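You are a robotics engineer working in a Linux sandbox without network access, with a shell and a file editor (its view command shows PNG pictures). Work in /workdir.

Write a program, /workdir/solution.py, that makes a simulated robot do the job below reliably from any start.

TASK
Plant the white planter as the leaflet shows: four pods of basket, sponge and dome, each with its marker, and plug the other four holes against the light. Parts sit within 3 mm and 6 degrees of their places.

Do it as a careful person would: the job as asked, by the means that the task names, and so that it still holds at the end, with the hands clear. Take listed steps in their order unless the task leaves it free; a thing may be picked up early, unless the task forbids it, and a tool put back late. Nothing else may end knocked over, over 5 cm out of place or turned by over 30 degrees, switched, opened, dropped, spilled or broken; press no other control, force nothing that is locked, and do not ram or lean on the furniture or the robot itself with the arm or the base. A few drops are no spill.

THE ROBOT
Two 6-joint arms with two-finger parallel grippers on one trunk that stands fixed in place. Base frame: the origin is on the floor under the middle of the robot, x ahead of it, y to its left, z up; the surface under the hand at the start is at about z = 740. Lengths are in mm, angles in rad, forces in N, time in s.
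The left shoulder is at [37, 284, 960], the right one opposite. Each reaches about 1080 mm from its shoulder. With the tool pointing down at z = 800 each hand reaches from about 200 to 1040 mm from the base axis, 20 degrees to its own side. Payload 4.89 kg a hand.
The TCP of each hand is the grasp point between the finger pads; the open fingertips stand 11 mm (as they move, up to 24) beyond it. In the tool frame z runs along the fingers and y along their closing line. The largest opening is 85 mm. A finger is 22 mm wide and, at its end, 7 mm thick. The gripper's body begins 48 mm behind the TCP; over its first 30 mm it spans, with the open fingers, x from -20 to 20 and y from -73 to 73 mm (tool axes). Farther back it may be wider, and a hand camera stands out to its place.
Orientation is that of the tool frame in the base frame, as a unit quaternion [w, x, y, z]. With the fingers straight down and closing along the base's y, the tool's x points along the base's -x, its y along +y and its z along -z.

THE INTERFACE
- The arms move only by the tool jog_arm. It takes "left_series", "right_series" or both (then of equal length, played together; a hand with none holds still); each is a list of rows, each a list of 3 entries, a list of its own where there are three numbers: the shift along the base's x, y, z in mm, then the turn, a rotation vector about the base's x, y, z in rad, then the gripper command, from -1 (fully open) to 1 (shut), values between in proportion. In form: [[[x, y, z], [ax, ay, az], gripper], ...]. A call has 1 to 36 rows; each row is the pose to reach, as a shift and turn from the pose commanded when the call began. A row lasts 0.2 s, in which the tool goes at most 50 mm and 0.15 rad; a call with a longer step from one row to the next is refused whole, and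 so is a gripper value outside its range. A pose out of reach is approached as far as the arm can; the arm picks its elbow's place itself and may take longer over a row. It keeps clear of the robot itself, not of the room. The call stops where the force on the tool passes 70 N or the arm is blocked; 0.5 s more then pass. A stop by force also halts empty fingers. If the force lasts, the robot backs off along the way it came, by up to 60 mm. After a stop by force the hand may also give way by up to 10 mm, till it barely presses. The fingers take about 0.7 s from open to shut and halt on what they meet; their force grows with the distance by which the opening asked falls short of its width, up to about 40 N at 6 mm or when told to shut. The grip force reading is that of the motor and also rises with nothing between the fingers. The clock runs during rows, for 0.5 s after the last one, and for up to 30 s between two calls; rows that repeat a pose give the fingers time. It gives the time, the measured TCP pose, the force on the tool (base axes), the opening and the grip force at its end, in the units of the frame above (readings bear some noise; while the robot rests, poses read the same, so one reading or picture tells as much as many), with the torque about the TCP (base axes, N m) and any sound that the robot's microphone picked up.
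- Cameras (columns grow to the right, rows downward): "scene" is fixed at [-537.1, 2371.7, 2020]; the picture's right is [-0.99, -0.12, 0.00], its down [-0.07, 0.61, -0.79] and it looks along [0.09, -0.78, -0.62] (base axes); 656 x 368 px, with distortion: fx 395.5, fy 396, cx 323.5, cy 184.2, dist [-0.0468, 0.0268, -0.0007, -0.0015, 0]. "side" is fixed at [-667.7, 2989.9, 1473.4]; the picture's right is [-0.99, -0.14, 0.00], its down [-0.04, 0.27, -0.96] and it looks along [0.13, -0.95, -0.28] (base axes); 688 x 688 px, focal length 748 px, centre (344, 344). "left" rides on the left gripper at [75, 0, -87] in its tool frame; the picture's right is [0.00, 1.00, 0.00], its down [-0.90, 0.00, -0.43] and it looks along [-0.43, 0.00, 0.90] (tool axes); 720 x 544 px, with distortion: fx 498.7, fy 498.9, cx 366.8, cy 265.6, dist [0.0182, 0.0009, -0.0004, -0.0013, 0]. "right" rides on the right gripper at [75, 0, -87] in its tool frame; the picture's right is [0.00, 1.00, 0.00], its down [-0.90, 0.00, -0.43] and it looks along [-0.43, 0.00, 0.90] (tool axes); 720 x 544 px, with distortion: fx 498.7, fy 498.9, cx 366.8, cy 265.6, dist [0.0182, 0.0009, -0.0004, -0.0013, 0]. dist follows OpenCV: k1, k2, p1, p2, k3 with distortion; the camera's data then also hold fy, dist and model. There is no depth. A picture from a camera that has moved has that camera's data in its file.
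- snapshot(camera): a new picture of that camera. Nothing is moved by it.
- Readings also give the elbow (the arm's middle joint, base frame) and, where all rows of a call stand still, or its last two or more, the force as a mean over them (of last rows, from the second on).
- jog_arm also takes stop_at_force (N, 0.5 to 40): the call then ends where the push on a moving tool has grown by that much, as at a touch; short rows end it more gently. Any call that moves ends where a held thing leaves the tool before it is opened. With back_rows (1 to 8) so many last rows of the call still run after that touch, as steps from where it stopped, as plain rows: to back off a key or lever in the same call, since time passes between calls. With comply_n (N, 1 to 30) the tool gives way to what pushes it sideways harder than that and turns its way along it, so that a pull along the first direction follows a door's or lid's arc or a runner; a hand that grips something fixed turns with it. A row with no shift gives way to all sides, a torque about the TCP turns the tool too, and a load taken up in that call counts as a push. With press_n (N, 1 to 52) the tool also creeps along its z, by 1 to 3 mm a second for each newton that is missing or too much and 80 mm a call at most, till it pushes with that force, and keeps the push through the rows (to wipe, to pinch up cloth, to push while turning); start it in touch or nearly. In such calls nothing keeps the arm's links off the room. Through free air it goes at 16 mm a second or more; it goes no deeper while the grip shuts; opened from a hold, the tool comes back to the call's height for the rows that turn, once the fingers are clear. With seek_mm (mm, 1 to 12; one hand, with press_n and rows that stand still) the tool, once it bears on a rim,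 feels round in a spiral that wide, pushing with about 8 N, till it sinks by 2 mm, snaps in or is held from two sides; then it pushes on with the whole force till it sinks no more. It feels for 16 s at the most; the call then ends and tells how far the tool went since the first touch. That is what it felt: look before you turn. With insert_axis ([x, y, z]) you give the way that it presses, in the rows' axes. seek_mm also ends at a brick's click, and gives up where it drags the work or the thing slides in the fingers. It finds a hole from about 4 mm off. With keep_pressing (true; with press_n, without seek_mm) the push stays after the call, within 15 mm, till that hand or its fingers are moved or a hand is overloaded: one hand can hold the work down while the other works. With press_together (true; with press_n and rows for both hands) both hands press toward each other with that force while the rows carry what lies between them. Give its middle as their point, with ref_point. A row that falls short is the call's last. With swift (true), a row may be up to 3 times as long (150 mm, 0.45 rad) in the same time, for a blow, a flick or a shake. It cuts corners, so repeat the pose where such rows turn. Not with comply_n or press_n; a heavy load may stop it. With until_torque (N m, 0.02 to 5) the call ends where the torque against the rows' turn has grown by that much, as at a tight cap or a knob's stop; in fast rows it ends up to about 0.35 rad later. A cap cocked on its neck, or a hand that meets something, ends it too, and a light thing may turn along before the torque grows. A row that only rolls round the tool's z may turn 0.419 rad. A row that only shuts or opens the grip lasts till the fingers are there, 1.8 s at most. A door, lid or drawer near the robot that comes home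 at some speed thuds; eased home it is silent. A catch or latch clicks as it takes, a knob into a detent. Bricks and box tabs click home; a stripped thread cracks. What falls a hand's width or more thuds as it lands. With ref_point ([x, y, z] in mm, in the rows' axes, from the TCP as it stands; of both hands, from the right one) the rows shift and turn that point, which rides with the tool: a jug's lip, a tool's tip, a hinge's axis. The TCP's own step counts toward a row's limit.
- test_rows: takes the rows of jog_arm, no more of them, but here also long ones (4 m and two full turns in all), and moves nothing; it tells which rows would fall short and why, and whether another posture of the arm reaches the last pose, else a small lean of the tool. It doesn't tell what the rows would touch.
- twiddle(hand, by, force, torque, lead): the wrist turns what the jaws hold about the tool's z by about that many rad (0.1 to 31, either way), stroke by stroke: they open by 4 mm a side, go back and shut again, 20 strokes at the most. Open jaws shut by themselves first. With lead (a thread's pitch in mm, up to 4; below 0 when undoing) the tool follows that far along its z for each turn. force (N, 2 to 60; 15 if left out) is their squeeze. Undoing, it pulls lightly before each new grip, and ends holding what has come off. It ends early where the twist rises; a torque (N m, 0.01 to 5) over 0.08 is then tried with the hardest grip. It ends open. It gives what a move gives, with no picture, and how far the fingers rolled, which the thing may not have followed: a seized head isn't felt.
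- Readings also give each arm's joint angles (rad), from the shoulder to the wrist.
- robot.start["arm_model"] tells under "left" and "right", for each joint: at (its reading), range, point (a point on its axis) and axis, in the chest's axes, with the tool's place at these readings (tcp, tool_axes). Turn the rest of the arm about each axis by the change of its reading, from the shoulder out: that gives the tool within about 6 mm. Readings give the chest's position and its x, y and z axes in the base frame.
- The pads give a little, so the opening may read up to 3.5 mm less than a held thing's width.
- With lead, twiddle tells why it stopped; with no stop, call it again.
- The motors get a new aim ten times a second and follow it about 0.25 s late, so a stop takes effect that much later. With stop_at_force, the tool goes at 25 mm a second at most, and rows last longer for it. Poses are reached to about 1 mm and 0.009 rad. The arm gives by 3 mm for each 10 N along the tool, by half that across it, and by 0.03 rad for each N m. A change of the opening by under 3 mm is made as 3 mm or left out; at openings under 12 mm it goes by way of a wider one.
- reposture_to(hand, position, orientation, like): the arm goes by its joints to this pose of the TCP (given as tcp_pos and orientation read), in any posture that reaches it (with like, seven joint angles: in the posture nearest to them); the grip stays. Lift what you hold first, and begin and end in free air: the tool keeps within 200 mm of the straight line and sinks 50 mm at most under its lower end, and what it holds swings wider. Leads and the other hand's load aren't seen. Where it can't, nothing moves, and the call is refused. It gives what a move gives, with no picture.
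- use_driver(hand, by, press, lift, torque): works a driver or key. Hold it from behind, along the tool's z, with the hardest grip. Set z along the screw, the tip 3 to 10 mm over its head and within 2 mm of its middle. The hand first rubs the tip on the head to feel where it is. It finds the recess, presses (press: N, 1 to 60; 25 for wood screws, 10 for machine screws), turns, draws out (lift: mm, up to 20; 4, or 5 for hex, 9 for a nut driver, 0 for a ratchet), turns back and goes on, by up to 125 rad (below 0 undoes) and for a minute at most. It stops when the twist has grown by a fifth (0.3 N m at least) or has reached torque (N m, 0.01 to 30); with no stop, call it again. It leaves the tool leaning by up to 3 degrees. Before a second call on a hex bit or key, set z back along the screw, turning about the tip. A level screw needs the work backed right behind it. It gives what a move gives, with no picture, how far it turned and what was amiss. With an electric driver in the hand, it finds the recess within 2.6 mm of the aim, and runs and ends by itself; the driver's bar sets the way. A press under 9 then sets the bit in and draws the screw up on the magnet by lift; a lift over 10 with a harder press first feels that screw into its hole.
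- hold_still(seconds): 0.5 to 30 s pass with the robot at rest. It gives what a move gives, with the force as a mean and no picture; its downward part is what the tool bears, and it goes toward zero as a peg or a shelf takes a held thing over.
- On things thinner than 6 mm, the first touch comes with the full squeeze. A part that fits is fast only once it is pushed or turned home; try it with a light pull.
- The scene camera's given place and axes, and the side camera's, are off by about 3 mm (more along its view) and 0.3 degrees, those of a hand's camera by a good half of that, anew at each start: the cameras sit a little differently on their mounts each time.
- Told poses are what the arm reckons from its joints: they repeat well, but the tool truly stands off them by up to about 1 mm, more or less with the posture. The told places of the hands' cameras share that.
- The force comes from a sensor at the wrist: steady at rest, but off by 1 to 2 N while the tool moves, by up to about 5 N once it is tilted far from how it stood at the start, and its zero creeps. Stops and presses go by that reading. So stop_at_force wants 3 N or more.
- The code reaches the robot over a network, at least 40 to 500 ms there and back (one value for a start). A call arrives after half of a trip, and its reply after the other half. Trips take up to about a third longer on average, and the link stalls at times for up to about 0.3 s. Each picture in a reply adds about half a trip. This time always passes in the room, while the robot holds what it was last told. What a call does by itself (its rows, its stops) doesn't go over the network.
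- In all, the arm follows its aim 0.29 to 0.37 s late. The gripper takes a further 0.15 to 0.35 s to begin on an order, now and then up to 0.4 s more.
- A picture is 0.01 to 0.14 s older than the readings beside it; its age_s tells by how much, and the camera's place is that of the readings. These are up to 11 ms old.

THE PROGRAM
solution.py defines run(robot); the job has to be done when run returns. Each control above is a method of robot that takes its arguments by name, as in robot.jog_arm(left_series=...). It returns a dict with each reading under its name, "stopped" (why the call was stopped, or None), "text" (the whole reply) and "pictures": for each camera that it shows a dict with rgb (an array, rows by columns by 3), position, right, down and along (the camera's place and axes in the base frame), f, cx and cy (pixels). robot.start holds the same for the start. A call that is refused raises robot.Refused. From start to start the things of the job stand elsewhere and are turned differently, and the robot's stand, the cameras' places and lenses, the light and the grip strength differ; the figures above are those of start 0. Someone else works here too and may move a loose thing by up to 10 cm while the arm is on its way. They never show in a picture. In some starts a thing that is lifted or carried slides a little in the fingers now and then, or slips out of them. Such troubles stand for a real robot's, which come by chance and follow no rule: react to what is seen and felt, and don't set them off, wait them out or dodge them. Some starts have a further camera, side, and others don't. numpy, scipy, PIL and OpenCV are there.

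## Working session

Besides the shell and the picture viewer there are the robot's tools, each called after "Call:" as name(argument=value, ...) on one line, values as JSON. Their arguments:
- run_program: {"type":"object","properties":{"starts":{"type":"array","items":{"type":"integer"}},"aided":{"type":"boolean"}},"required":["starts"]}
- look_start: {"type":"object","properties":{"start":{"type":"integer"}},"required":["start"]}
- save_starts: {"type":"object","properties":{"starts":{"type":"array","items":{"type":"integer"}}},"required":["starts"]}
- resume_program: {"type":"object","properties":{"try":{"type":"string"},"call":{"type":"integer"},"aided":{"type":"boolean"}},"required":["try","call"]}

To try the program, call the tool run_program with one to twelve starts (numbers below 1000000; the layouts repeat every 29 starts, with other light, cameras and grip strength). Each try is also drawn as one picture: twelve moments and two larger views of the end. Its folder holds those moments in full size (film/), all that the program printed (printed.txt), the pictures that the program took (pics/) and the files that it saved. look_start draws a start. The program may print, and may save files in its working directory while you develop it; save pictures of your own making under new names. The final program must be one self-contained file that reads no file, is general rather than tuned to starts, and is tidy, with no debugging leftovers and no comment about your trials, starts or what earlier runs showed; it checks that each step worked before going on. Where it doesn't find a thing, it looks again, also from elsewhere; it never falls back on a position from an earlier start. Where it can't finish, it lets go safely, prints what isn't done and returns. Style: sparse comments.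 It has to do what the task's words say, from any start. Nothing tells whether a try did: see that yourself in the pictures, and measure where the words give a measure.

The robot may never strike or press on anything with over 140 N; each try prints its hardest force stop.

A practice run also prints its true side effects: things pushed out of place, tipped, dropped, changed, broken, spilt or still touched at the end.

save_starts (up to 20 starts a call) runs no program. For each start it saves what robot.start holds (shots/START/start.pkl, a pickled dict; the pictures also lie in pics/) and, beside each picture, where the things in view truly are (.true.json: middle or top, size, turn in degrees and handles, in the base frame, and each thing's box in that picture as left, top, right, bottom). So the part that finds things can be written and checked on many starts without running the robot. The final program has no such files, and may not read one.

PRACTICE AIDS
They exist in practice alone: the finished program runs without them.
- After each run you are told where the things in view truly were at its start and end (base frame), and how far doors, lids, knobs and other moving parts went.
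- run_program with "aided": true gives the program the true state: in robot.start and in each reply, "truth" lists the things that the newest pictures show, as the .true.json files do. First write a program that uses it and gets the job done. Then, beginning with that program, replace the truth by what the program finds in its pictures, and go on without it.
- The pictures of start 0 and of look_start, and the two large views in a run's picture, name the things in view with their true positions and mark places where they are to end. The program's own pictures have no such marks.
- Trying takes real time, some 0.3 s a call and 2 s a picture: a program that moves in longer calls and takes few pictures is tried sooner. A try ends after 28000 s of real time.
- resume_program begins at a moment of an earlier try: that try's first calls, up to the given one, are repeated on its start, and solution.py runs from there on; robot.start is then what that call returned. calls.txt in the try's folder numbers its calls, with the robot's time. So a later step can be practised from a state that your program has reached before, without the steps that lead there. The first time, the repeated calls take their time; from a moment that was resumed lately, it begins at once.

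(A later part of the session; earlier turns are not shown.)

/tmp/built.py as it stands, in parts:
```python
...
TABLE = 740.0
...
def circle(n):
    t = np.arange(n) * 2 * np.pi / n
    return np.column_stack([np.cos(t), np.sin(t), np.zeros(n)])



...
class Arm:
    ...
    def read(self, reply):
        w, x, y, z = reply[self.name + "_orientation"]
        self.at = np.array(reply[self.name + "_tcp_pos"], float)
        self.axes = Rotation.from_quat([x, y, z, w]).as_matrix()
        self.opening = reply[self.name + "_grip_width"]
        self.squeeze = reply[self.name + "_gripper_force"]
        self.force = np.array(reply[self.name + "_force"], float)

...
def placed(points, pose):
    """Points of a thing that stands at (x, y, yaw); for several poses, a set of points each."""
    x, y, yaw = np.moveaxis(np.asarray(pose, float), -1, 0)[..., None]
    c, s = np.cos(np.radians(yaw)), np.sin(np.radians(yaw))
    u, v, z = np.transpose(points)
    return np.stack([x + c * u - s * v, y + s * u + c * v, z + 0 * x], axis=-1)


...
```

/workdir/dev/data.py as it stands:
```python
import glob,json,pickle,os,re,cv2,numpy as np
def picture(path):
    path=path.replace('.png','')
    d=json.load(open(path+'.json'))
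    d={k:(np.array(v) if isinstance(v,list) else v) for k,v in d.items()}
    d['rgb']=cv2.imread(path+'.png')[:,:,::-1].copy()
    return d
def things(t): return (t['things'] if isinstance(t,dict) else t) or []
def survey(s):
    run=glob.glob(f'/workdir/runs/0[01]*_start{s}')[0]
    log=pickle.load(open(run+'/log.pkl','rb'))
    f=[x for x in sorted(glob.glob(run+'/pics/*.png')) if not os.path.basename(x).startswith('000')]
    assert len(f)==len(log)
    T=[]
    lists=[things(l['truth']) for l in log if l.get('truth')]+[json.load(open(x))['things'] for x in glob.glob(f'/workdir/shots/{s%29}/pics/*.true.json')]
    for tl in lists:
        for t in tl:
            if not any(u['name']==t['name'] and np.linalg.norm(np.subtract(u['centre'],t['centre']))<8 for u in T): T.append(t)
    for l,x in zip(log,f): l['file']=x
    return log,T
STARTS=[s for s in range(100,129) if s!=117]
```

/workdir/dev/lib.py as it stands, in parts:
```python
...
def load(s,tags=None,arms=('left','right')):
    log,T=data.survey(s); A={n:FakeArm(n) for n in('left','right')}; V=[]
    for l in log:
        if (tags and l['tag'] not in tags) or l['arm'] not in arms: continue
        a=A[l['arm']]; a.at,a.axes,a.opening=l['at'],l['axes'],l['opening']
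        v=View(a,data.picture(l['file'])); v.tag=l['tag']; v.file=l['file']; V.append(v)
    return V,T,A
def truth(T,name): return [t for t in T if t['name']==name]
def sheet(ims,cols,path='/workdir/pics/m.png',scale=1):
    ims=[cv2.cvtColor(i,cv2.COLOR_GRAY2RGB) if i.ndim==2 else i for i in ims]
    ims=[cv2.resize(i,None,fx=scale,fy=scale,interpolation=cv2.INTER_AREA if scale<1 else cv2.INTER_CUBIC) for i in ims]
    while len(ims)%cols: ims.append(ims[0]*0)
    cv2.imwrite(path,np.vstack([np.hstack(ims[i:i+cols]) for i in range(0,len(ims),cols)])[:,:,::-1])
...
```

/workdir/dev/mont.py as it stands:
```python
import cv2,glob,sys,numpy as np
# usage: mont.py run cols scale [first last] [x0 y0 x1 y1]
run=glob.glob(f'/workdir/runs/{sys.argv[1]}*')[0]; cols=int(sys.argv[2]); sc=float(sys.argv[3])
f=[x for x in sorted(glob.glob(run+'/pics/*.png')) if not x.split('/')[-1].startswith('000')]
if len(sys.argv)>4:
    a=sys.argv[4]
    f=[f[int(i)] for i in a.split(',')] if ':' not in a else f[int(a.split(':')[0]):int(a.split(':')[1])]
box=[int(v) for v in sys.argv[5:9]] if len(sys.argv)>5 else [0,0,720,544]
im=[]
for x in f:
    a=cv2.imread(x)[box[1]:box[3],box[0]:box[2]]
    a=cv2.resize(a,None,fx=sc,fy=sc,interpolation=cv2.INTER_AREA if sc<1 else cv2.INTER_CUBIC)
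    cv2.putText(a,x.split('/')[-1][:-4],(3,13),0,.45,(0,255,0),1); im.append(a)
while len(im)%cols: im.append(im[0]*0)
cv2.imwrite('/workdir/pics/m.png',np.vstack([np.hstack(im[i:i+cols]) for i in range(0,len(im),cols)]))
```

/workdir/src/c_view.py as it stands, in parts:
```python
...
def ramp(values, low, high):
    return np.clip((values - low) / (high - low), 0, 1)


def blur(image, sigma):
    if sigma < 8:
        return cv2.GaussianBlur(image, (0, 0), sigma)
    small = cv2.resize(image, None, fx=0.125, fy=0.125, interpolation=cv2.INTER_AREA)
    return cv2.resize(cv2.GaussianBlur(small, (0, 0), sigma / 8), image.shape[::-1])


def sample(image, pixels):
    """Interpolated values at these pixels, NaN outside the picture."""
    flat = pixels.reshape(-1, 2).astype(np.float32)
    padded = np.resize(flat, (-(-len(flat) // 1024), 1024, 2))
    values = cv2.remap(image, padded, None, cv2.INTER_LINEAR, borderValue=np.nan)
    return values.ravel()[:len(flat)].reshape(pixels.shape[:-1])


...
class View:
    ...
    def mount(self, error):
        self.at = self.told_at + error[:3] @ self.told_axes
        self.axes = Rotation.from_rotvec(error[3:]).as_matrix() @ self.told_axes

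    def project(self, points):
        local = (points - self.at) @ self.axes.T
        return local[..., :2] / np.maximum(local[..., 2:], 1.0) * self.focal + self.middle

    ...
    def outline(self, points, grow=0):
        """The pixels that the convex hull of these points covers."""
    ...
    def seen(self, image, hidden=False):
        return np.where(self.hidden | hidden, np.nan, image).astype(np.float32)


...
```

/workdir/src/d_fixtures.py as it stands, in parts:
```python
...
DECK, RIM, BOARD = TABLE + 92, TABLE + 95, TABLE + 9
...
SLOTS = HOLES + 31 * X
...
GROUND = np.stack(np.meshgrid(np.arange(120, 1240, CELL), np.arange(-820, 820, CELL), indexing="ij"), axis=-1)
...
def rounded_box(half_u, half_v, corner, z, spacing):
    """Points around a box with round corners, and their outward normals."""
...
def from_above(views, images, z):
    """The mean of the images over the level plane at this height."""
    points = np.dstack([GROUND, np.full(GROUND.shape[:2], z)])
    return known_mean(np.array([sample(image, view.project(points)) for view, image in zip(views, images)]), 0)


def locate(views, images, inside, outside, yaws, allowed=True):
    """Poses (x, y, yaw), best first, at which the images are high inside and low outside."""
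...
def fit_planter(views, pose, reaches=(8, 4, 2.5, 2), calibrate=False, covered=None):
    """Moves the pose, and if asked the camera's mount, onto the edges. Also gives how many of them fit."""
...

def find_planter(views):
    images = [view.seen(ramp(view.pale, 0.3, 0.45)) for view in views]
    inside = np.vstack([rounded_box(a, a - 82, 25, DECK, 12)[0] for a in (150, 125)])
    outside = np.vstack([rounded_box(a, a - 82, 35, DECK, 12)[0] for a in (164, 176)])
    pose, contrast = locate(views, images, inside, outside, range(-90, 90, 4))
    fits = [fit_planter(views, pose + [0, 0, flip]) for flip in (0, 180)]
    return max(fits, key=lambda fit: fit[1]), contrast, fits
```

```bash
cd /workdir/dev && cat > t5.py <<'EOF'
from lib import *
u,v=np.meshgrid(np.arange(-120,120,.5),np.arange(170,-170,-.5))
acc={};seen={}
for s in data.STARTS:
    log,T=data.survey(s)
    bs=[t for t in T if 'board' in t['name'] or 'leaf' in t['name']]
    if bs: print(s,[(t['name'][:8],[int(x) for x in t['centre']],int(t['yaw']),[int(x) for x in t['size']]) for t in bs])
    if not any('board' in t['name'] for t in bs): continue
    V,T,A=load(s,['side'])
    for p in bs:
        if 'board' not in p['name']: continue
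        for z in (749,765 if 'basket' in p['name'] else 779):
            P=placed(np.stack([u,v,u*0+z],-1).reshape(-1,3),np.r_[p['centre'][:2],p['yaw']]).reshape(u.shape+(3,))
            a=acc.setdefault((p['name'],z),[np.zeros(u.shape+(3,)),np.zeros(u.shape)])
            for w in V:
                if (w.arm.name=='left')!=('basket' in p['name']): continue
                px=w.project(P); ok=np.isfinite(sample(w.seen(w.light),px))
                a[0]+=cv2.remap(w.rgb,px.astype(np.float32),None,cv2.INTER_LINEAR)*ok[...,None]; a[1]+=ok
print(list(acc))
ims=[(a[0]/np.maximum(a[1],1)[...,None]*1.3).clip(0,255).astype(np.uint8) for a in acc.values()]
for i in ims: i[::100,::10]=255; i[::10,40::100]=255
sheet(ims,4,scale=.85)
EOF
python t5.py
```

```text
106 [('planting', [842, -17, 873], -88, [420, 193, 265]), ('basket b', [509, 286, 752], -90, [150, 300, 25]), ('dome boa', [509, -309, 759], -90, [210, 300, 39])]
107 [('planting', [840, -73, 873], -105, [420, 193, 265]), ('basket b', [509, 236, 752], -90, [150, 300, 25]), ('dome boa', [499, -358, 759], -89, [210, 300, 39])]
109 [('basket b', [659, 286, 752], -90, [150, 300, 25]), ('planting', [990, -28, 873], -85, [420, 193, 265])]
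110 [('dome boa', [659, -309, 759], -90, [210, 300, 39]), ('basket b', [659, 286, 752], -90, [150, 300, 25])]
115 [('basket b', [559, 286, 752], -90, [150, 300, 25]), ('planting', [838, -33, 873], -93, [420, 193, 265]), ('dome boa', [559, -309, 759], -90, [210, 300, 39])]
116 [('planting', [963, -76, 873], -91, [420, 193, 265]), ('basket b', [659, 286, 752], -90, [150, 300, 25]), ('dome boa', [659, -309, 759], -90, [210, 300, 39])]
118 [('planting', [831, -28, 873], -84, [420, 193, 265]), ('basket b', [509, 286, 752], -90, [150, 300, 25]), ('dome boa', [508, -312, 759], -86, [210, 300, 39])]
120 [('planting', [909, 7, 873], -92, [420, 193, 265]), ('basket b', [609, 286, 752], -90, [150, 300, 25]), ('dome boa', [609, -309, 759], -90, [210, 300, 39])]
122 [('basket b', [559, 286, 752], -90, [150, 300, 25]), ('planting', [883, -36, 873], -81, [420, 193, 265]), ('dome boa', [554, -304, 759], -95, [210, 300, 39])]
124 [('planting', [839, -55, 873], -74, [420, 193, 265]), ('basket b', [509, 286, 752], -90, [150, 300, 25]), ('dome boa', [512, -326, 759], -87, [210, 300, 39])]
126 [('planting', [827, -35, 873], -95, [420, 193, 265]), ('dome boa', [494, -365, 759], -88, [210, 300, 39]), ('basket b', [509, 236, 752], -90, [150, 300, 25])]
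127 [('planting', [913, 12, 873], -95, [420, 193, 265]), ('basket b', [609, 286, 752], -90, [150, 300, 25]), ('dome boa', [609, -309, 759], -90, [210, 300, 39])]
[('basket board', 749), ('basket board', 765), ('dome board', 749), ('dome board', 779)]
```

View /workdir/pics/m.png

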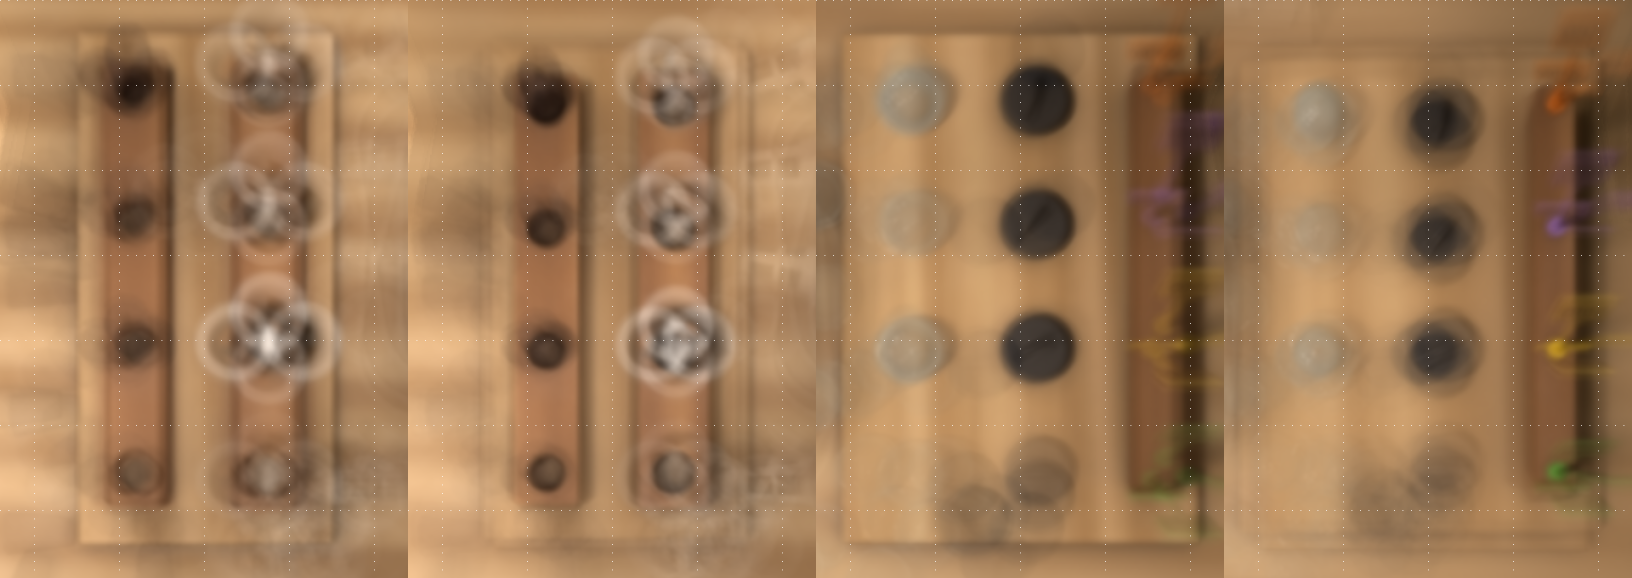

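```bash
cd /workdir && ls runs/00[678]*/pics | grep png | grep -v ^000 | tr '\n' ' '; python dev/mont.py 006 5 0.42 && cp pics/m.png pics/m6.png; python dev/mont.py 007 5 0.42
```

```text
026_left.png 028_left.png 036_right.png 038_right.png 044_left.png 047_left.png 050_left.png 053_left.png 055_left.png 056_left.png 063_left.png 068_right.png 075_left.png 080_left.png 086_right.png 091_left.png 093_left.png 096_left.png 103_right.png 108_right.png 113_right.png 118_left.png 120_left.png 122_left.png 129_right.png 134_right.png 139_right.png 143_left.png 145_left.png 148_left.png 153_right.png 156_right.png 160_right.png 033_right.png 046_right.png 051_left.png 054_left.png 
```

View /workdir/pics/m6.png

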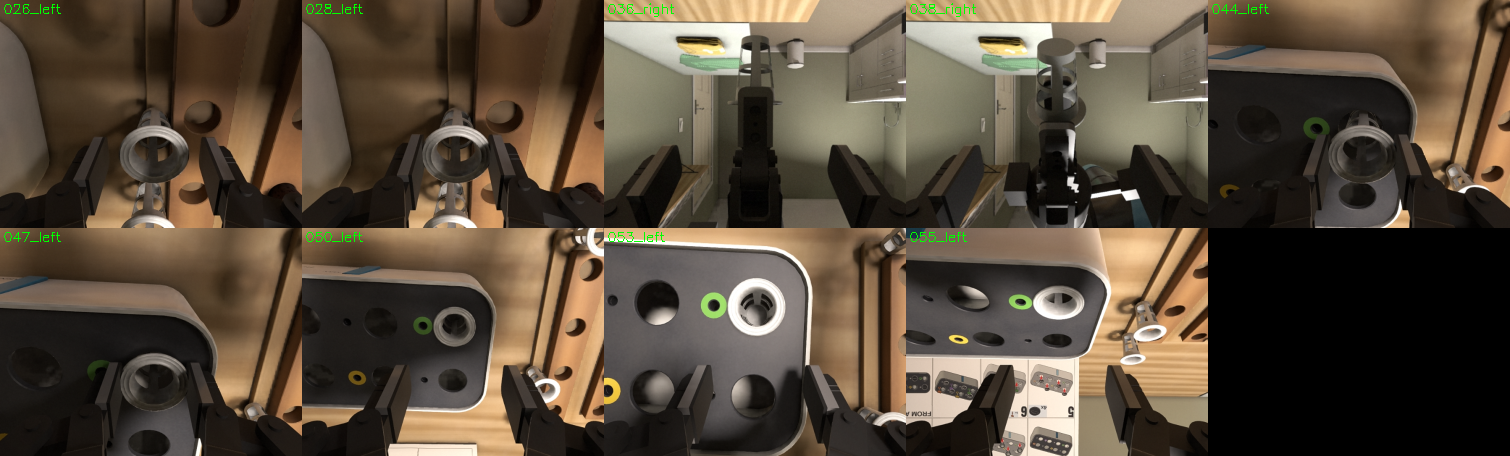

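View /workdir/pics/m.png

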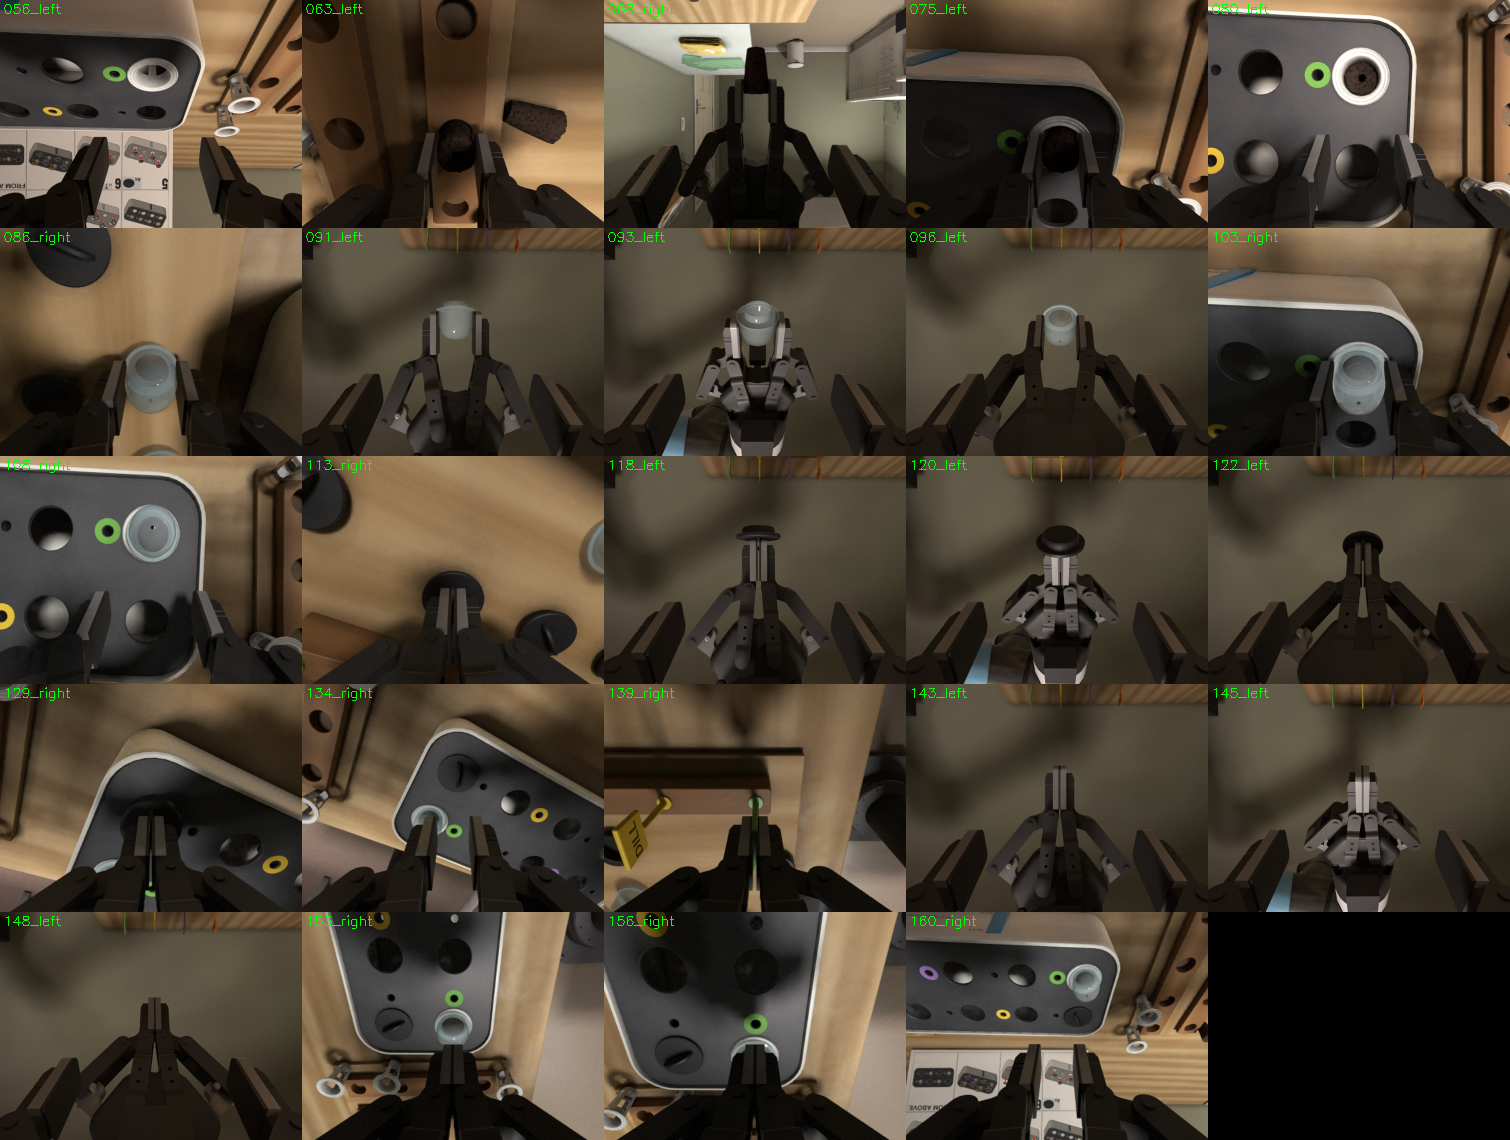

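```bash
cd /workdir && python - <<'EOF'
import cv2,numpy as np,glob
def c(run,n,box):
    a=cv2.imread(glob.glob(f'runs/{run}*/pics/{n}*.png')[0])[box[1]:box[1]+box[2],box[0]:box[0]+box[2]]
    a=(255*(a/255.)**.7).astype(np.uint8)
    return cv2.resize(a,(400,400),interpolation=cv2.INTER_CUBIC)
im=[c('007','091',(290,150,150)),c('007','096',(290,160,150)),c('007','108',(270,90,180)),c('007','118',(290,130,150)),
 c('008','033',(200,150,340)),c('008','046',(200,150,340)),c('008','051',(230,20,270)),c('008','054',(230,20,270))]
cv2.imwrite('pics/m.png',np.vstack([np.hstack(im[:4]),np.hstack(im[4:])]))
EOF
```

```text
(no output)
```

View /workdir/pics/m.png

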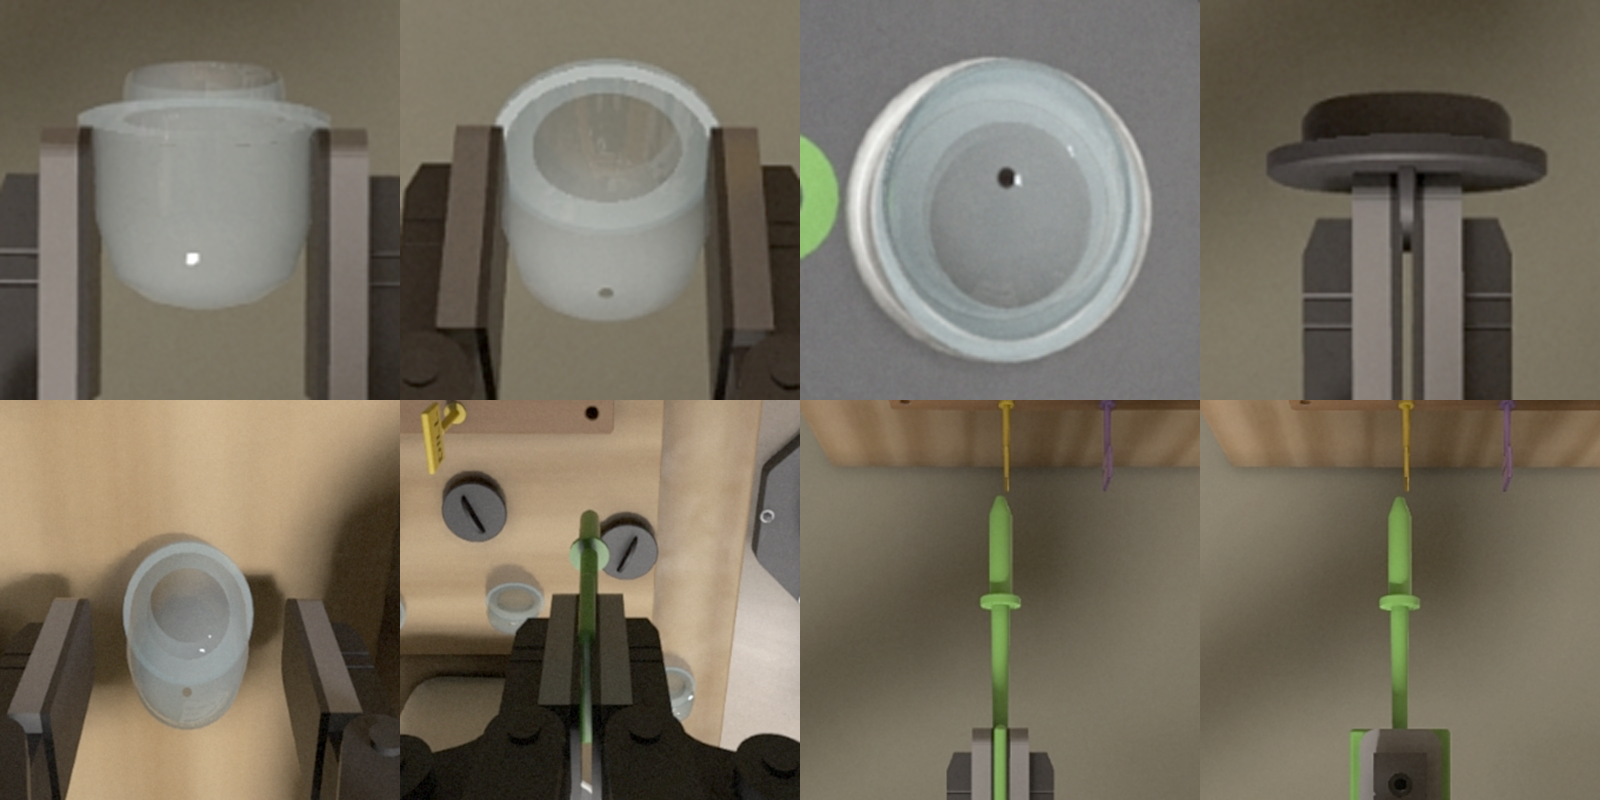

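```bash
cd /workdir && python - <<'EOF'
p='src/d_fixtures.py'; s=open(p).read()
i=s.index('def find_planter')
s=s[:i]+'''def grid(us, vs, z):
    return np.array([[u, v, z] for u in us for v in vs], float)


def find_planter(views):
    """The planter's pose, as yet uncertain by half a turn, or None."""
    images = [view.seen(ramp(view.pale, 0.3, 0.45)) for view in views]
    inside = np.vstack([rounded_box(a, a - 82, 25, DECK, 12)[0] for a in (150, 125)])
    outside = np.vstack([rounded_box(a, a - 82, 35, DECK, 12)[0] for a in (164, 176)])
    pose, contrast = locate(views, images, inside, outside, range(-90, 90, 4))
    return pose if contrast > 0.55 else None


def find_table(views):
    """The corners of the table top, as far as the views show it."""
    wood = from_above(views, [view.seen(abs(view.pale + 0.06) < 0.17) for view in views], TABLE)
    wood = cv2.morphologyEx((wood > 0.7).astype(np.uint8), cv2.MORPH_OPEN, np.ones((9, 9), np.uint8))
    contours = cv2.findContours(wood, cv2.RETR_EXTERNAL, cv2.CHAIN_APPROX_SIMPLE)[0]
    largest = max(map(cv2.contourArea, contours))
    hull = cv2.convexHull(np.vstack([c for c in contours if cv2.contourArea(c) > 0.2 * largest]))[:, 0]
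    return np.column_stack([GROUND[hull[:, 1], hull[:, 0]], np.full(len(hull), TABLE)])


Block = namedtuple("Block", "u half_u half_v top corner")
PLANTER_BLOCKS = [Block(0, 158.5, 76, RIM, 32)]
BASKET_BOARD = [Block(0, 75, 150, BOARD, 0), Block(35, 21, 127, TABLE + 25, 0), Block(-40, 19, 127, TABLE + 25, 0)]
DOME_BOARD = [Block(0, 105, 150, BOARD, 0), Block(75, 13, 120, TABLE + 39, 0)]
LEAFLET_HALF_WIDTH, LEAFLET_HALF_DEPTH, LEAFLET_TOP, LEAFLET_SLOPE = 210.0, 96.5, TABLE + 265, 0.55


def leaflet_face(us, z):
    return grid(us, [(z - TABLE) * LEAFLET_SLOPE - LEAFLET_HALF_DEPTH], z)


class Room:
    """Where the table, the planter, the two boards and the leaflet stand."""

    def __init__(self, views, planter):
        self.planter, self.leaflet, self.boards = planter, None, []
        self.table = find_table(views)
        self.near_edge, self.wall = self.table[:, :2].min(axis=0)
        self.find_leaflet(views)
        self.find_boards(views)

    def find_leaflet(self, views):
        images = [view.seen(ramp(view.pale, 0.16, 0.28), view.outline(self.planter_corners())) for view in views]
        levels = TABLE + np.array([10, 60, 120])
        inside = np.vstack([leaflet_face(np.linspace(-200, 200, 21), z) for z in levels])
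        outside = np.vstack([leaflet_face([-240, -230, -220, 220, 230, 240], z) for z in levels[:2]]
                            + [grid(np.linspace(-200, 200, 21), [-104], TABLE)])
        behind = (GROUND[..., 0] > self.planter[0] + 120) & (GROUND[..., 0] < self.table[:, 0].max())
        behind &= abs(GROUND[..., 1] - self.planter[1]) < 250
        self.leaflet = locate(views, images, inside, outside, range(-126, -50, 4), behind)[0]

    def find_boards(self, views):
        """The boards are of the table's colour; they are found by their darker, redder racks."""
        images = [view.seen(ramp(-view.green - 0.25 * view.pale, 0.02, 0.09) * (view.pale < 0.1),
                            self.cover(view) | (view.pale > 0.2)) for view in views]
        self.boards = []
        for blocks, side in ((BASKET_BOARD, 1), (DOME_BOARD, -1)):
            inside, outside = (np.vstack([rounded_box(b.half_u + gap, b.half_v + gap, 0, b.top, 10)[0] + b.u * X
                                          for b in blocks[1:] for gap in gaps]) for gaps in ((-3, -7), (5, 12)))
            beside = (GROUND[..., 1] - self.planter[1]) * side > 120
            pose, contrast = locate(views, images, inside, outside, range(-120, -57, 3), beside)
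            self.boards.append((blocks, pose, contrast))

    def planter_corners(self):
        return placed(np.vstack([rounded_box(158.5, 76, 32, z, 12)[0] for z in (TABLE, RIM)]), self.planter)

    def leaflet_corners(self):
        ends = [-LEAFLET_HALF_WIDTH, LEAFLET_HALF_WIDTH]
        return placed(np.vstack([leaflet_face(ends, TABLE), leaflet_face(ends, LEAFLET_TOP),
                                 grid(ends, [LEAFLET_HALF_DEPTH], TABLE)]), self.leaflet)

    def cover(self, view):
        """The pixels that show the planter, the leaflet or what lies beyond the table."""
        return (view.outline(self.planter_corners(), grow=2) | view.outline(self.leaflet_corners(), grow=5)
                | ~view.outline(self.table))
'''
open(p,'w').write(s)
EOF
cd dev && cat >> lib.py <<'EOF'
def setup(s):
    V,T,A=load(s); over=[v for v in V if v.tag.startswith('over')]
    pose=find_planter(over)
    cal={n:[v for v in V if v.tag=='cal' and v.arm.name==n] for n in A}
    pose=max((fit_planter(cal['right'],pose+[0,0,f]) for f in(0,180)),key=lambda f:f[1])[0]
    for n in A:
        pose=fit_planter(cal[n],pose,calibrate=True)[0]
    for v in V: v.mount(v.arm.mount_error)
    return V,T,A,Room(over,pose)
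EOF
cat > t6.py <<'EOF'
from lib import *
ims=[]
for s in data.STARTS:
    t=time.time(); V,T,A,room=setup(s)
    def e(q,name):
        p=truth(T,name)
        if not p: return str(q.round().astype(int))
        tp=np.r_[p[0]['centre'][:2],p[0]['yaw']]
        return 'E'+str(np.round(np.r_[q[:2]-tp[:2],(q[2]-tp[2]+180)%360-180],1))
    ms=[t['centre'] for t in T if 'marker' in t['name']]
    mk=placed(grid([75],[-108,-36,36,108],0),room.boards[1][1])
    me=max(np.hypot(*(mk-m).T[:2]).min() for m in ms)
    print(s,'edge',room.near_edge,'wall',room.wall,'leaf',e(room.leaflet,'planting leaflet'),e(room.boards[0][1],'basket board'),'%.2f'%room.boards[0][2],e(room.boards[1][1],'dome board'),'%.2f'%room.boards[1][2],'mk%.1f'%me)
    if s in(103,104,109,112,118,121):
        for w in V:
            if w.tag.startswith('over'):
                i=w.rgb.astype(np.uint8); c=room.cover(w); i[c]=i[c]//2+[0,90,0]; i[w.hidden]=i[w.hidden]//2+[0,0,100]; ims.append(i)
sheet(ims,4,scale=.42)
EOF
python t6.py
```

```text
100 edge 316.0 wall -596.0 leaf [ 842  -35 -105] [509 286 -91] 0.57 [ 512 -307  -92] 0.81 mk5.0
101 edge 352.0 wall -644.0 leaf [876   9 -96] [559 237 -89] 0.73 [ 572 -361  -91] 0.84 mk5.4
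102 edge 452.0 wall -596.0 leaf [943  -7 -94] [656 283 -90] 0.80 [ 652 -306  -91] 0.77 mk9.0
103 edge 448.0 wall -648.0 leaf [ 972 -113  -99] [659 236 -90] 0.84 [ 653 -356  -91] 0.81 mk8.0
104 edge 500.0 wall -596.0 leaf [1002   35  -86] [708 285 -89] 0.87 [ 705 -314  -94] 0.79 mk4.7
105 edge 400.0 wall -596.0 leaf [918 -34 -82] [610 286 -90] 0.76 [ 609 -306  -90] 0.81 mk3.9
106 edge 312.0 wall -596.0 leaf E[-2.2  6.1  1.2] E[ 1.2 -1.1  1. ] 0.71 E[-3.4  1.9 -0.9] 0.83 mk5.8
107 edge 312.0 wall -644.0 leaf E[1.6 4.3 1. ] E[1.3 0.5 0.2] 0.85 E[3.3 5.9 0.1] 0.82 mk6.4
108 edge 500.0 wall -596.0 leaf [1015   51  -84] [705 285 -90] 0.83 [ 705 -307  -90] 0.80 mk5.6
109 edge 452.0 wall -596.0 leaf E[ 0.   4.3 -1.3] E[-4.6  0.2  0.2] 0.85 [ 677 -320  -87] 0.77 mk26.0
110 edge 452.0 wall -596.0 leaf [989 -54 -77] E[-0.9 -0.3 -0.1] 0.61 E[-6.1  1.3 -0.5] 0.79 mk7.2
111 edge 500.0 wall -596.0 leaf [998 -73 -90] [707 285 -90] 0.78 [ 700 -310  -91] 0.76 mk8.1
112 edge 312.0 wall -596.0 leaf [835 -69 -93] [511 284 -89] 0.55 [ 515 -306  -91] 0.82 mk6.4
113 edge 452.0 wall -596.0 leaf [986  60 -97] [656 286 -90] 0.84 [ 646 -325  -90] 0.77 mk6.2
114 edge 452.0 wall -696.0 leaf [ 970 -152  -97] [656 186 -90] 0.89 [ 657 -406  -90] 0.79 mk3.9
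115 edge 352.0 wall -596.0 leaf E[0.1 1.  1.3] E[ 2.6  0.  -0.4] 0.51 E[ 2.9  2.1 -0.6] 0.84 mk3.8
116 edge 452.0 wall -592.0 leaf E[-1.5  4.1  1.9] E[ 0.4 -0.8  0.3] 0.80 E[-5.   3.  -0.3] 0.81 mk6.4
118 edge 308.0 wall -596.0 leaf E[0.1 1.3 1. ] E[-0.5  0.1 -0.1] 0.75 E[-0.7  0.6 -1.1] 0.83 mk2.8
119 edge 500.0 wall -596.0 leaf [1038   53  -94] [709 287 -90] 0.85 [ 705 -307  -91] 0.74 mk6.0
120 edge 400.0 wall -596.0 leaf E[-1.   3.4  0.9] E[-2.  -1.5  0.2] 0.83 E[-4.2  1.7 -0.3] 0.77 mk5.1
121 edge 452.0 wall -596.0 leaf [977   5 -82] [674 278 -91] 0.68 [ 652 -307  -91] 0.76 mk8.8
122 edge 352.0 wall -596.0 leaf E[-0.4  3.   0.9] E[ 3.4 -1.9  0.3] 0.55 E[13.8  0.1  0.3] 0.84 mk13.8
123 edge 348.0 wall -644.0 leaf [867 -47 -85] [556 236 -90] 0.80 [ 545 -359  -89] 0.83 mk5.6
124 edge 312.0 wall -596.0 leaf E[-4.7  4.7 -1.6] E[-0.3 -1.9  0.8] 0.85 E[-2.6  1.4 -0.4] 0.85 mk3.9
125 edge 348.0 wall -644.0 leaf [ 855 -118  -97] [557 236 -90] 0.80 [ 557 -354  -90] 0.86 mk4.9
126 edge 312.0 wall -644.0 leaf E[1.  4.  1.3] E[ 0.5  0.6 -0. ] 0.75 E[ 0.7  3.9 -0.3] 0.81 mk4.3
127 edge 400.0 wall -596.0 leaf E[0.9 0.7 0.4] E[-1.  -2.  -0.1] 0.81 E[-2.5  1.6 -0.3] 0.81 mk3.6
128 edge 352.0 wall -596.0 leaf [873 -77 -86] [558 285 -89] 0.79 [ 560 -307  -91] 0.82 mk2.9
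```

View /workdir/pics/m.png

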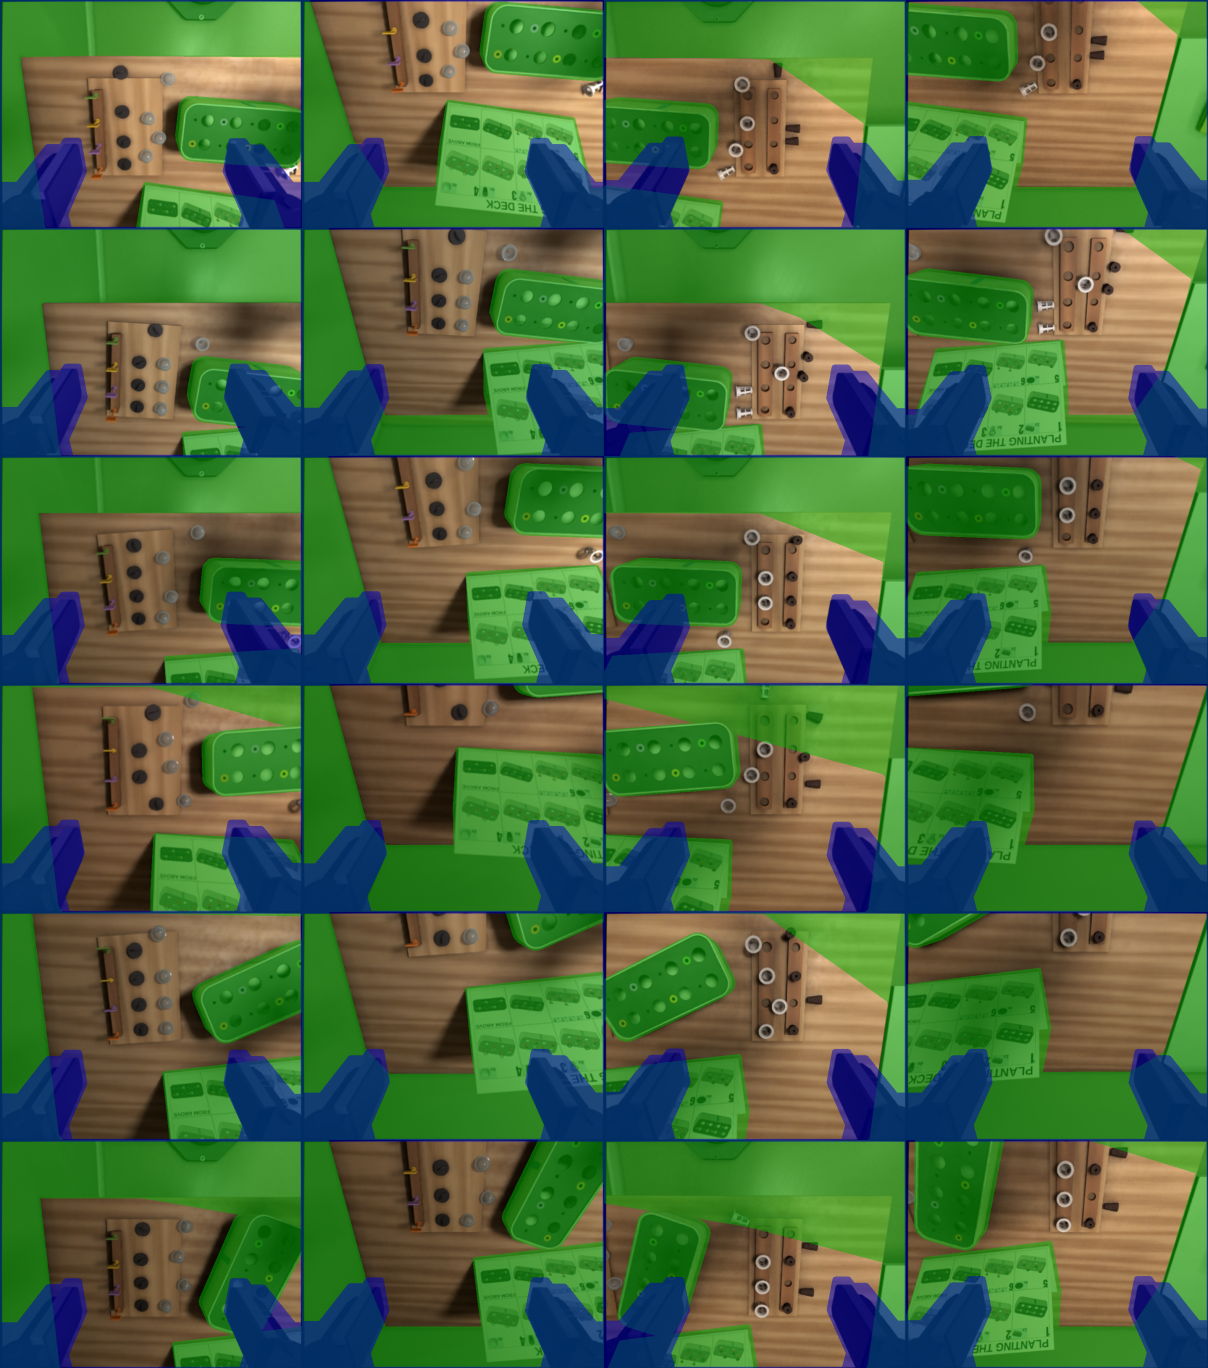

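```bash
cd /workdir && python - <<'EOF'
p='src/d_fixtures.py'; s=open(p).read()
a=s.index('def find_table'); b=s.index('Block = ')
s=s[:a]+'''def find_table(views):
    """The corners of the table top, as far as the views show it."""
    images = [view.seen(blur(view.pale + 1.5 * np.maximum(-view.green, 0), 2) < 0.21) for view in views]
    wood = cv2.morphologyEx((from_above(views, images, TABLE) > 0.7).astype(np.uint8), cv2.MORPH_OPEN, np.ones((5, 5)))
    rows, columns = (np.flatnonzero(count > 0.3 * count.max())[[0, -1]] for count in (wood.sum(1), wood.sum(0)))
    return grid(GROUND[rows, 0, 0] + [-2, 2], GROUND[0, columns, 1] + [-2, 2], TABLE)


'''+s[b:]
s=s.replace('''            inside, outside = (np.vstack([rounded_box(b.half_u + gap, b.half_v + gap, 0, b.top, 10)[0] + b.u * X
                                          for b in blocks[1:] for gap in gaps]) for gaps in ((-3, -7), (5, 12)))
''','''            inside, outside = (np.vstack([rack_border(rack, gap) for rack in blocks[1:] for gap in gaps])
                               for gaps in ((-2, -6), (3, 8)))
''')
s=s.replace('''def leaflet_face''','''def rack_border(rack, gap):
    half_u, half_v = rack.half_u + gap, rack.half_v + gap
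    return rack.u * X + np.vstack([grid([-half_u, half_u], np.linspace(-half_v, half_v, 20), rack.top),
                                   grid(np.linspace(4 - rack.half_u, rack.half_u - 4, 12), [-half_v, half_v], rack.top)])


def leaflet_face''')
open(p,'w').write(s)
EOF
cd dev && sed -i 's/return V,T,A,Room(over,pose)/room=Room(over,pose); room.find_boards([v for v in V if v.tag!="cal"]); return V,T,A,room/' lib.py && sed -i "s/'edge',room.near_edge,'wall',room.wall/room.table[[0,3],:2].ravel()/" t6.py && python t6.py
cat > t7.py <<'EOF'
from lib import *
st={}
for s in data.STARTS[::2]:
    V,T,A,room=setup(s)
    for t in T:
        n=t['name']; c=np.array(t['centre'])
        if t['tilt']>1 or 'board' in n or 'plant' in n: continue
        if 'basket' in n: P=c+Z*24+circle(16)*18
        elif 'sponge' in n: P=c+Z*19+circle(16)*7
        elif 'dome' in n: P=np.vstack([c+circle(8)*12,c+circle(8)*5])
        elif 'plug' in n: P=c+circle(16)*14
        else: P=c+Z*np.linspace(-8,15,16)[:,None]
        for w in V:
            if w.tag!='side': continue
            px=w.project(P); r=np.array([sample(w.seen(f),px) for f in(w.pale,w.green,w.bright)]).T
            st.setdefault(n,[]).append(r)
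    for w in V:
        if w.tag=='side':
            m=~room.cover(w)&~w.hidden; st.setdefault('table',[]).append(np.array([w.pale[m],w.green[m],w.bright[m]]).T[::50])
    for w in V:
        if w.tag=='cal':
            for nm,P in [('deck',grid(np.arange(-140,140,5),[0],DECK))]+[(f'ring{i}',SLOTS[i]+circle(12)*6.7) for i in(0,3,4,7)]:
                px=w.project(placed(P,room.planter)); st.setdefault(nm,[]).append(np.array([sample(w.seen(f),px) for f in(w.pale,w.green,w.bright)]).T)
for n,r in st.items():
    r=np.vstack(r); print(n.ljust(18),*[np.nanpercentile(r[:,i],[3,20,50,80,97]).round(2) for i in range(3)])
EOF
python t7.py
```

```text
100 [ 310. -602. 1098.  606.] leaf [ 842  -35 -105] [508 286 -90] 0.83 [ 505 -307  -91] 0.57 mk1.7
101 [ 350. -650. 1150.  558.] leaf [876   9 -96] [558 236 -90] 0.64 [ 571 -362  -91] 0.58 mk5.0
102 [ 450. -598. 1238.  606.] leaf [943  -7 -94] [657 284 -90] 0.74 [ 655 -305  -89] 0.51 mk4.9
103 [ 450. -650. 1238.  558.] leaf [ 972 -113  -99] [660 236 -90] 0.76 [ 655 -356  -90] 0.59 mk4.9
104 [ 498. -598. 1238.  610.] leaf [1002   35  -86] [706 286 -90] 0.78 [ 704 -315  -94] 0.60 mk3.2
105 [ 398. -598. 1198.  606.] leaf [918 -34 -82] [607 286 -90] 0.77 [ 607 -306  -90] 0.59 mk3.4
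106 [ 310. -598. 1098.  606.] leaf E[-2.2  6.1  1.2] E[-1.6  0.   0.3] 0.75 E[-2.5  2.  -0.1] 0.58 mk3.5
107 [ 310. -646. 1102.  558.] leaf E[1.6 4.3 1. ] E[-0.3 -0.1  0. ] 0.75 E[0.6 5.  0.9] 0.58 mk5.6
108 [ 498. -602. 1238.  606.] leaf [1015   51  -84] [706 285 -90] 0.78 [ 707 -307  -90] 0.60 mk2.9
109 [ 450. -598. 1238.  606.] leaf E[ 0.   4.3 -1.3] E[-2.7  0.2  0.4] 0.76 [ 648 -322  -86] 0.59 mk3.9
110 [ 450. -602. 1238.  606.] leaf [989 -54 -77] E[-1.5 -0.1  0.2] 0.79 E[-2.4  1.9  0. ] 0.59 mk3.0
111 [ 498. -602. 1238.  606.] leaf [998 -73 -90] [707 285 -90] 0.73 [ 704 -310  -91] 0.57 mk3.7
112 [ 310. -602. 1102.  606.] leaf [835 -69 -93] [510 284 -90] 0.81 [ 510 -307  -91] 0.55 mk3.2
113 [ 450. -598. 1238.  606.] leaf [986  60 -97] [658 286 -90] 0.77 [ 649 -324  -90] 0.56 mk3.0
114 [ 450. -702. 1238.  506.] leaf [ 970 -152  -97] [658 186 -90] 0.82 [ 656 -408  -90] 0.52 mk3.2
115 [ 350. -598. 1150.  606.] leaf E[0.1 1.  1.3] E[-1.8 -0.9 -0.1] 0.76 E[ 1.3  2.2 -0.2] 0.61 mk2.9
116 [ 450. -598. 1238.  606.] leaf E[-1.5  4.1  1.9] E[-1.3 -0.8 -0.3] 0.77 E[-2.6  3.7 -0.1] 0.59 mk4.7
118 [ 306. -602. 1102.  606.] leaf E[0.1 1.3 1. ] E[-1.8 -0.6 -0.3] 0.76 E[ 0.5  1.  -0.4] 0.59 mk1.5
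119 [ 498. -598. 1238.  610.] leaf [1038   53  -94] [709 286 -90] 0.76 [ 708 -308  -89] 0.54 mk1.0
120 [ 398. -598. 1202.  606.] leaf E[-1.   3.4  0.9] E[-0.9 -1.3 -0. ] 0.76 E[-1.3  1.8  0.3] 0.56 mk2.2
121 [ 450. -598. 1238.  606.] leaf [977   5 -82] [659 278 -91] 0.73 [ 655 -308  -90] 0.55 mk4.2
122 [ 350. -602. 1150.  606.] leaf E[-0.4  3.   0.9] E[-0.3 -1.1 -0.1] 0.77 E[18.4  0.1  0.2] 0.56 mk18.2
123 [ 350. -650. 1150.  558.] leaf [867 -47 -85] [557 236 -90] 0.76 [ 547 -359  -90] 0.58 mk4.6
124 [ 310. -598. 1098.  606.] leaf E[-4.7  4.7 -1.6] E[-0.2 -2.3  0.1] 0.77 E[-2.6  1.6  0.5] 0.59 mk2.8
125 [ 350. -650. 1150.  554.] leaf [ 855 -118  -97] [558 235 -90] 0.73 [ 558 -355  -90] 0.59 mk3.9
126 [ 310. -650. 1098.  558.] leaf E[1.  4.  1.3] E[-1.1  0.3 -0.3] 0.75 E[-0.8  3.6 -0.3] 0.58 mk3.9
127 [ 402. -598. 1202.  606.] leaf E[0.9 0.7 0.4] E[-1.  -1.2  0.1] 0.81 E[1.6 2.4 0.1] 0.60 mk3.0
128 [ 350. -598. 1154.  606.] leaf [873 -77 -86] [558 285 -90] 0.76 [ 558 -307  -90] 0.56 mk2.0
sown peat sponge   [0.05 0.17 0.21 0.23 0.26] [-0.29 -0.25 -0.23 -0.21 -0.18] [-1.23 -0.99 -0.87 -0.78 -0.69]
pod dome           [0.27 0.4  0.46 0.55 0.59] [-0.09 -0.07 -0.06 -0.04 -0.02] [-0.33 -0.09  0.01  0.12  0.28]
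hole plug          [0.4  0.48 0.51 0.52 0.54] [-0.21 -0.17 -0.15 -0.14 -0.1 ] [-1.36 -1.1  -0.95 -0.74 -0.59]
basil marker       [-0.46 -0.29 -0.08  0.    0.03] [0.56 0.94 1.06 1.14 1.26] [-0.98 -0.77 -0.41 -0.2  -0.12]
pod basket         [0.46 0.49 0.51 0.52 0.54] [-0.12 -0.11 -0.1  -0.1  -0.09] [0.49 0.58 0.66 0.74 0.83]
dill marker        [-1.26 -1.08 -0.96 -0.86 -0.71] [0.63 0.86 0.93 1.02 1.18] [-0.55 -0.13 -0.    0.07  0.18]
thyme marker       [0.33 0.54 0.6  0.64 0.69] [-0.96 -0.88 -0.85 -0.81 -0.68] [-0.28 -0.02  0.1   0.19  0.44]
table              [-0.29 -0.06  0.02  0.08  0.43] [-0.11 -0.04 -0.01  0.02  0.09] [-1.05 -0.1  -0.    0.08  0.17]
deck               [0.42 0.5  0.53 0.56 0.58] [-0.19 -0.16 -0.15 -0.14 -0.1 ] [-0.74  0.04  0.72  1.6   2.21]
ring0              [0.12 0.18 0.22 0.24 0.29] [0.79 0.92 0.97 1.03 1.1 ] [-0.22  0.08  0.63  1.76  2.62]
ring3              [-1.02 -0.74 -0.64 -0.57 -0.44] [0.53 0.7  0.75 0.8  1.  ] [0.04 0.27 0.72 1.38 2.07]
ring4              [0.64 0.67 0.7  0.72 0.74] [-0.87 -0.83 -0.8  -0.78 -0.71] [0.22 0.53 0.99 1.74 2.51]
ring7              [-1.18 -0.88 -0.76 -0.67 -0.41] [-0.08  0.06  0.12  0.16  0.33] [-0.64 -0.24  0.05  0.21  0.56]
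mint marker        [-1.39 -1.24 -1.1  -1.   -0.9 ] [0.16 0.23 0.28 0.39 0.48] [-0.42 -0.36 -0.29 -0.19 -0.13]
```

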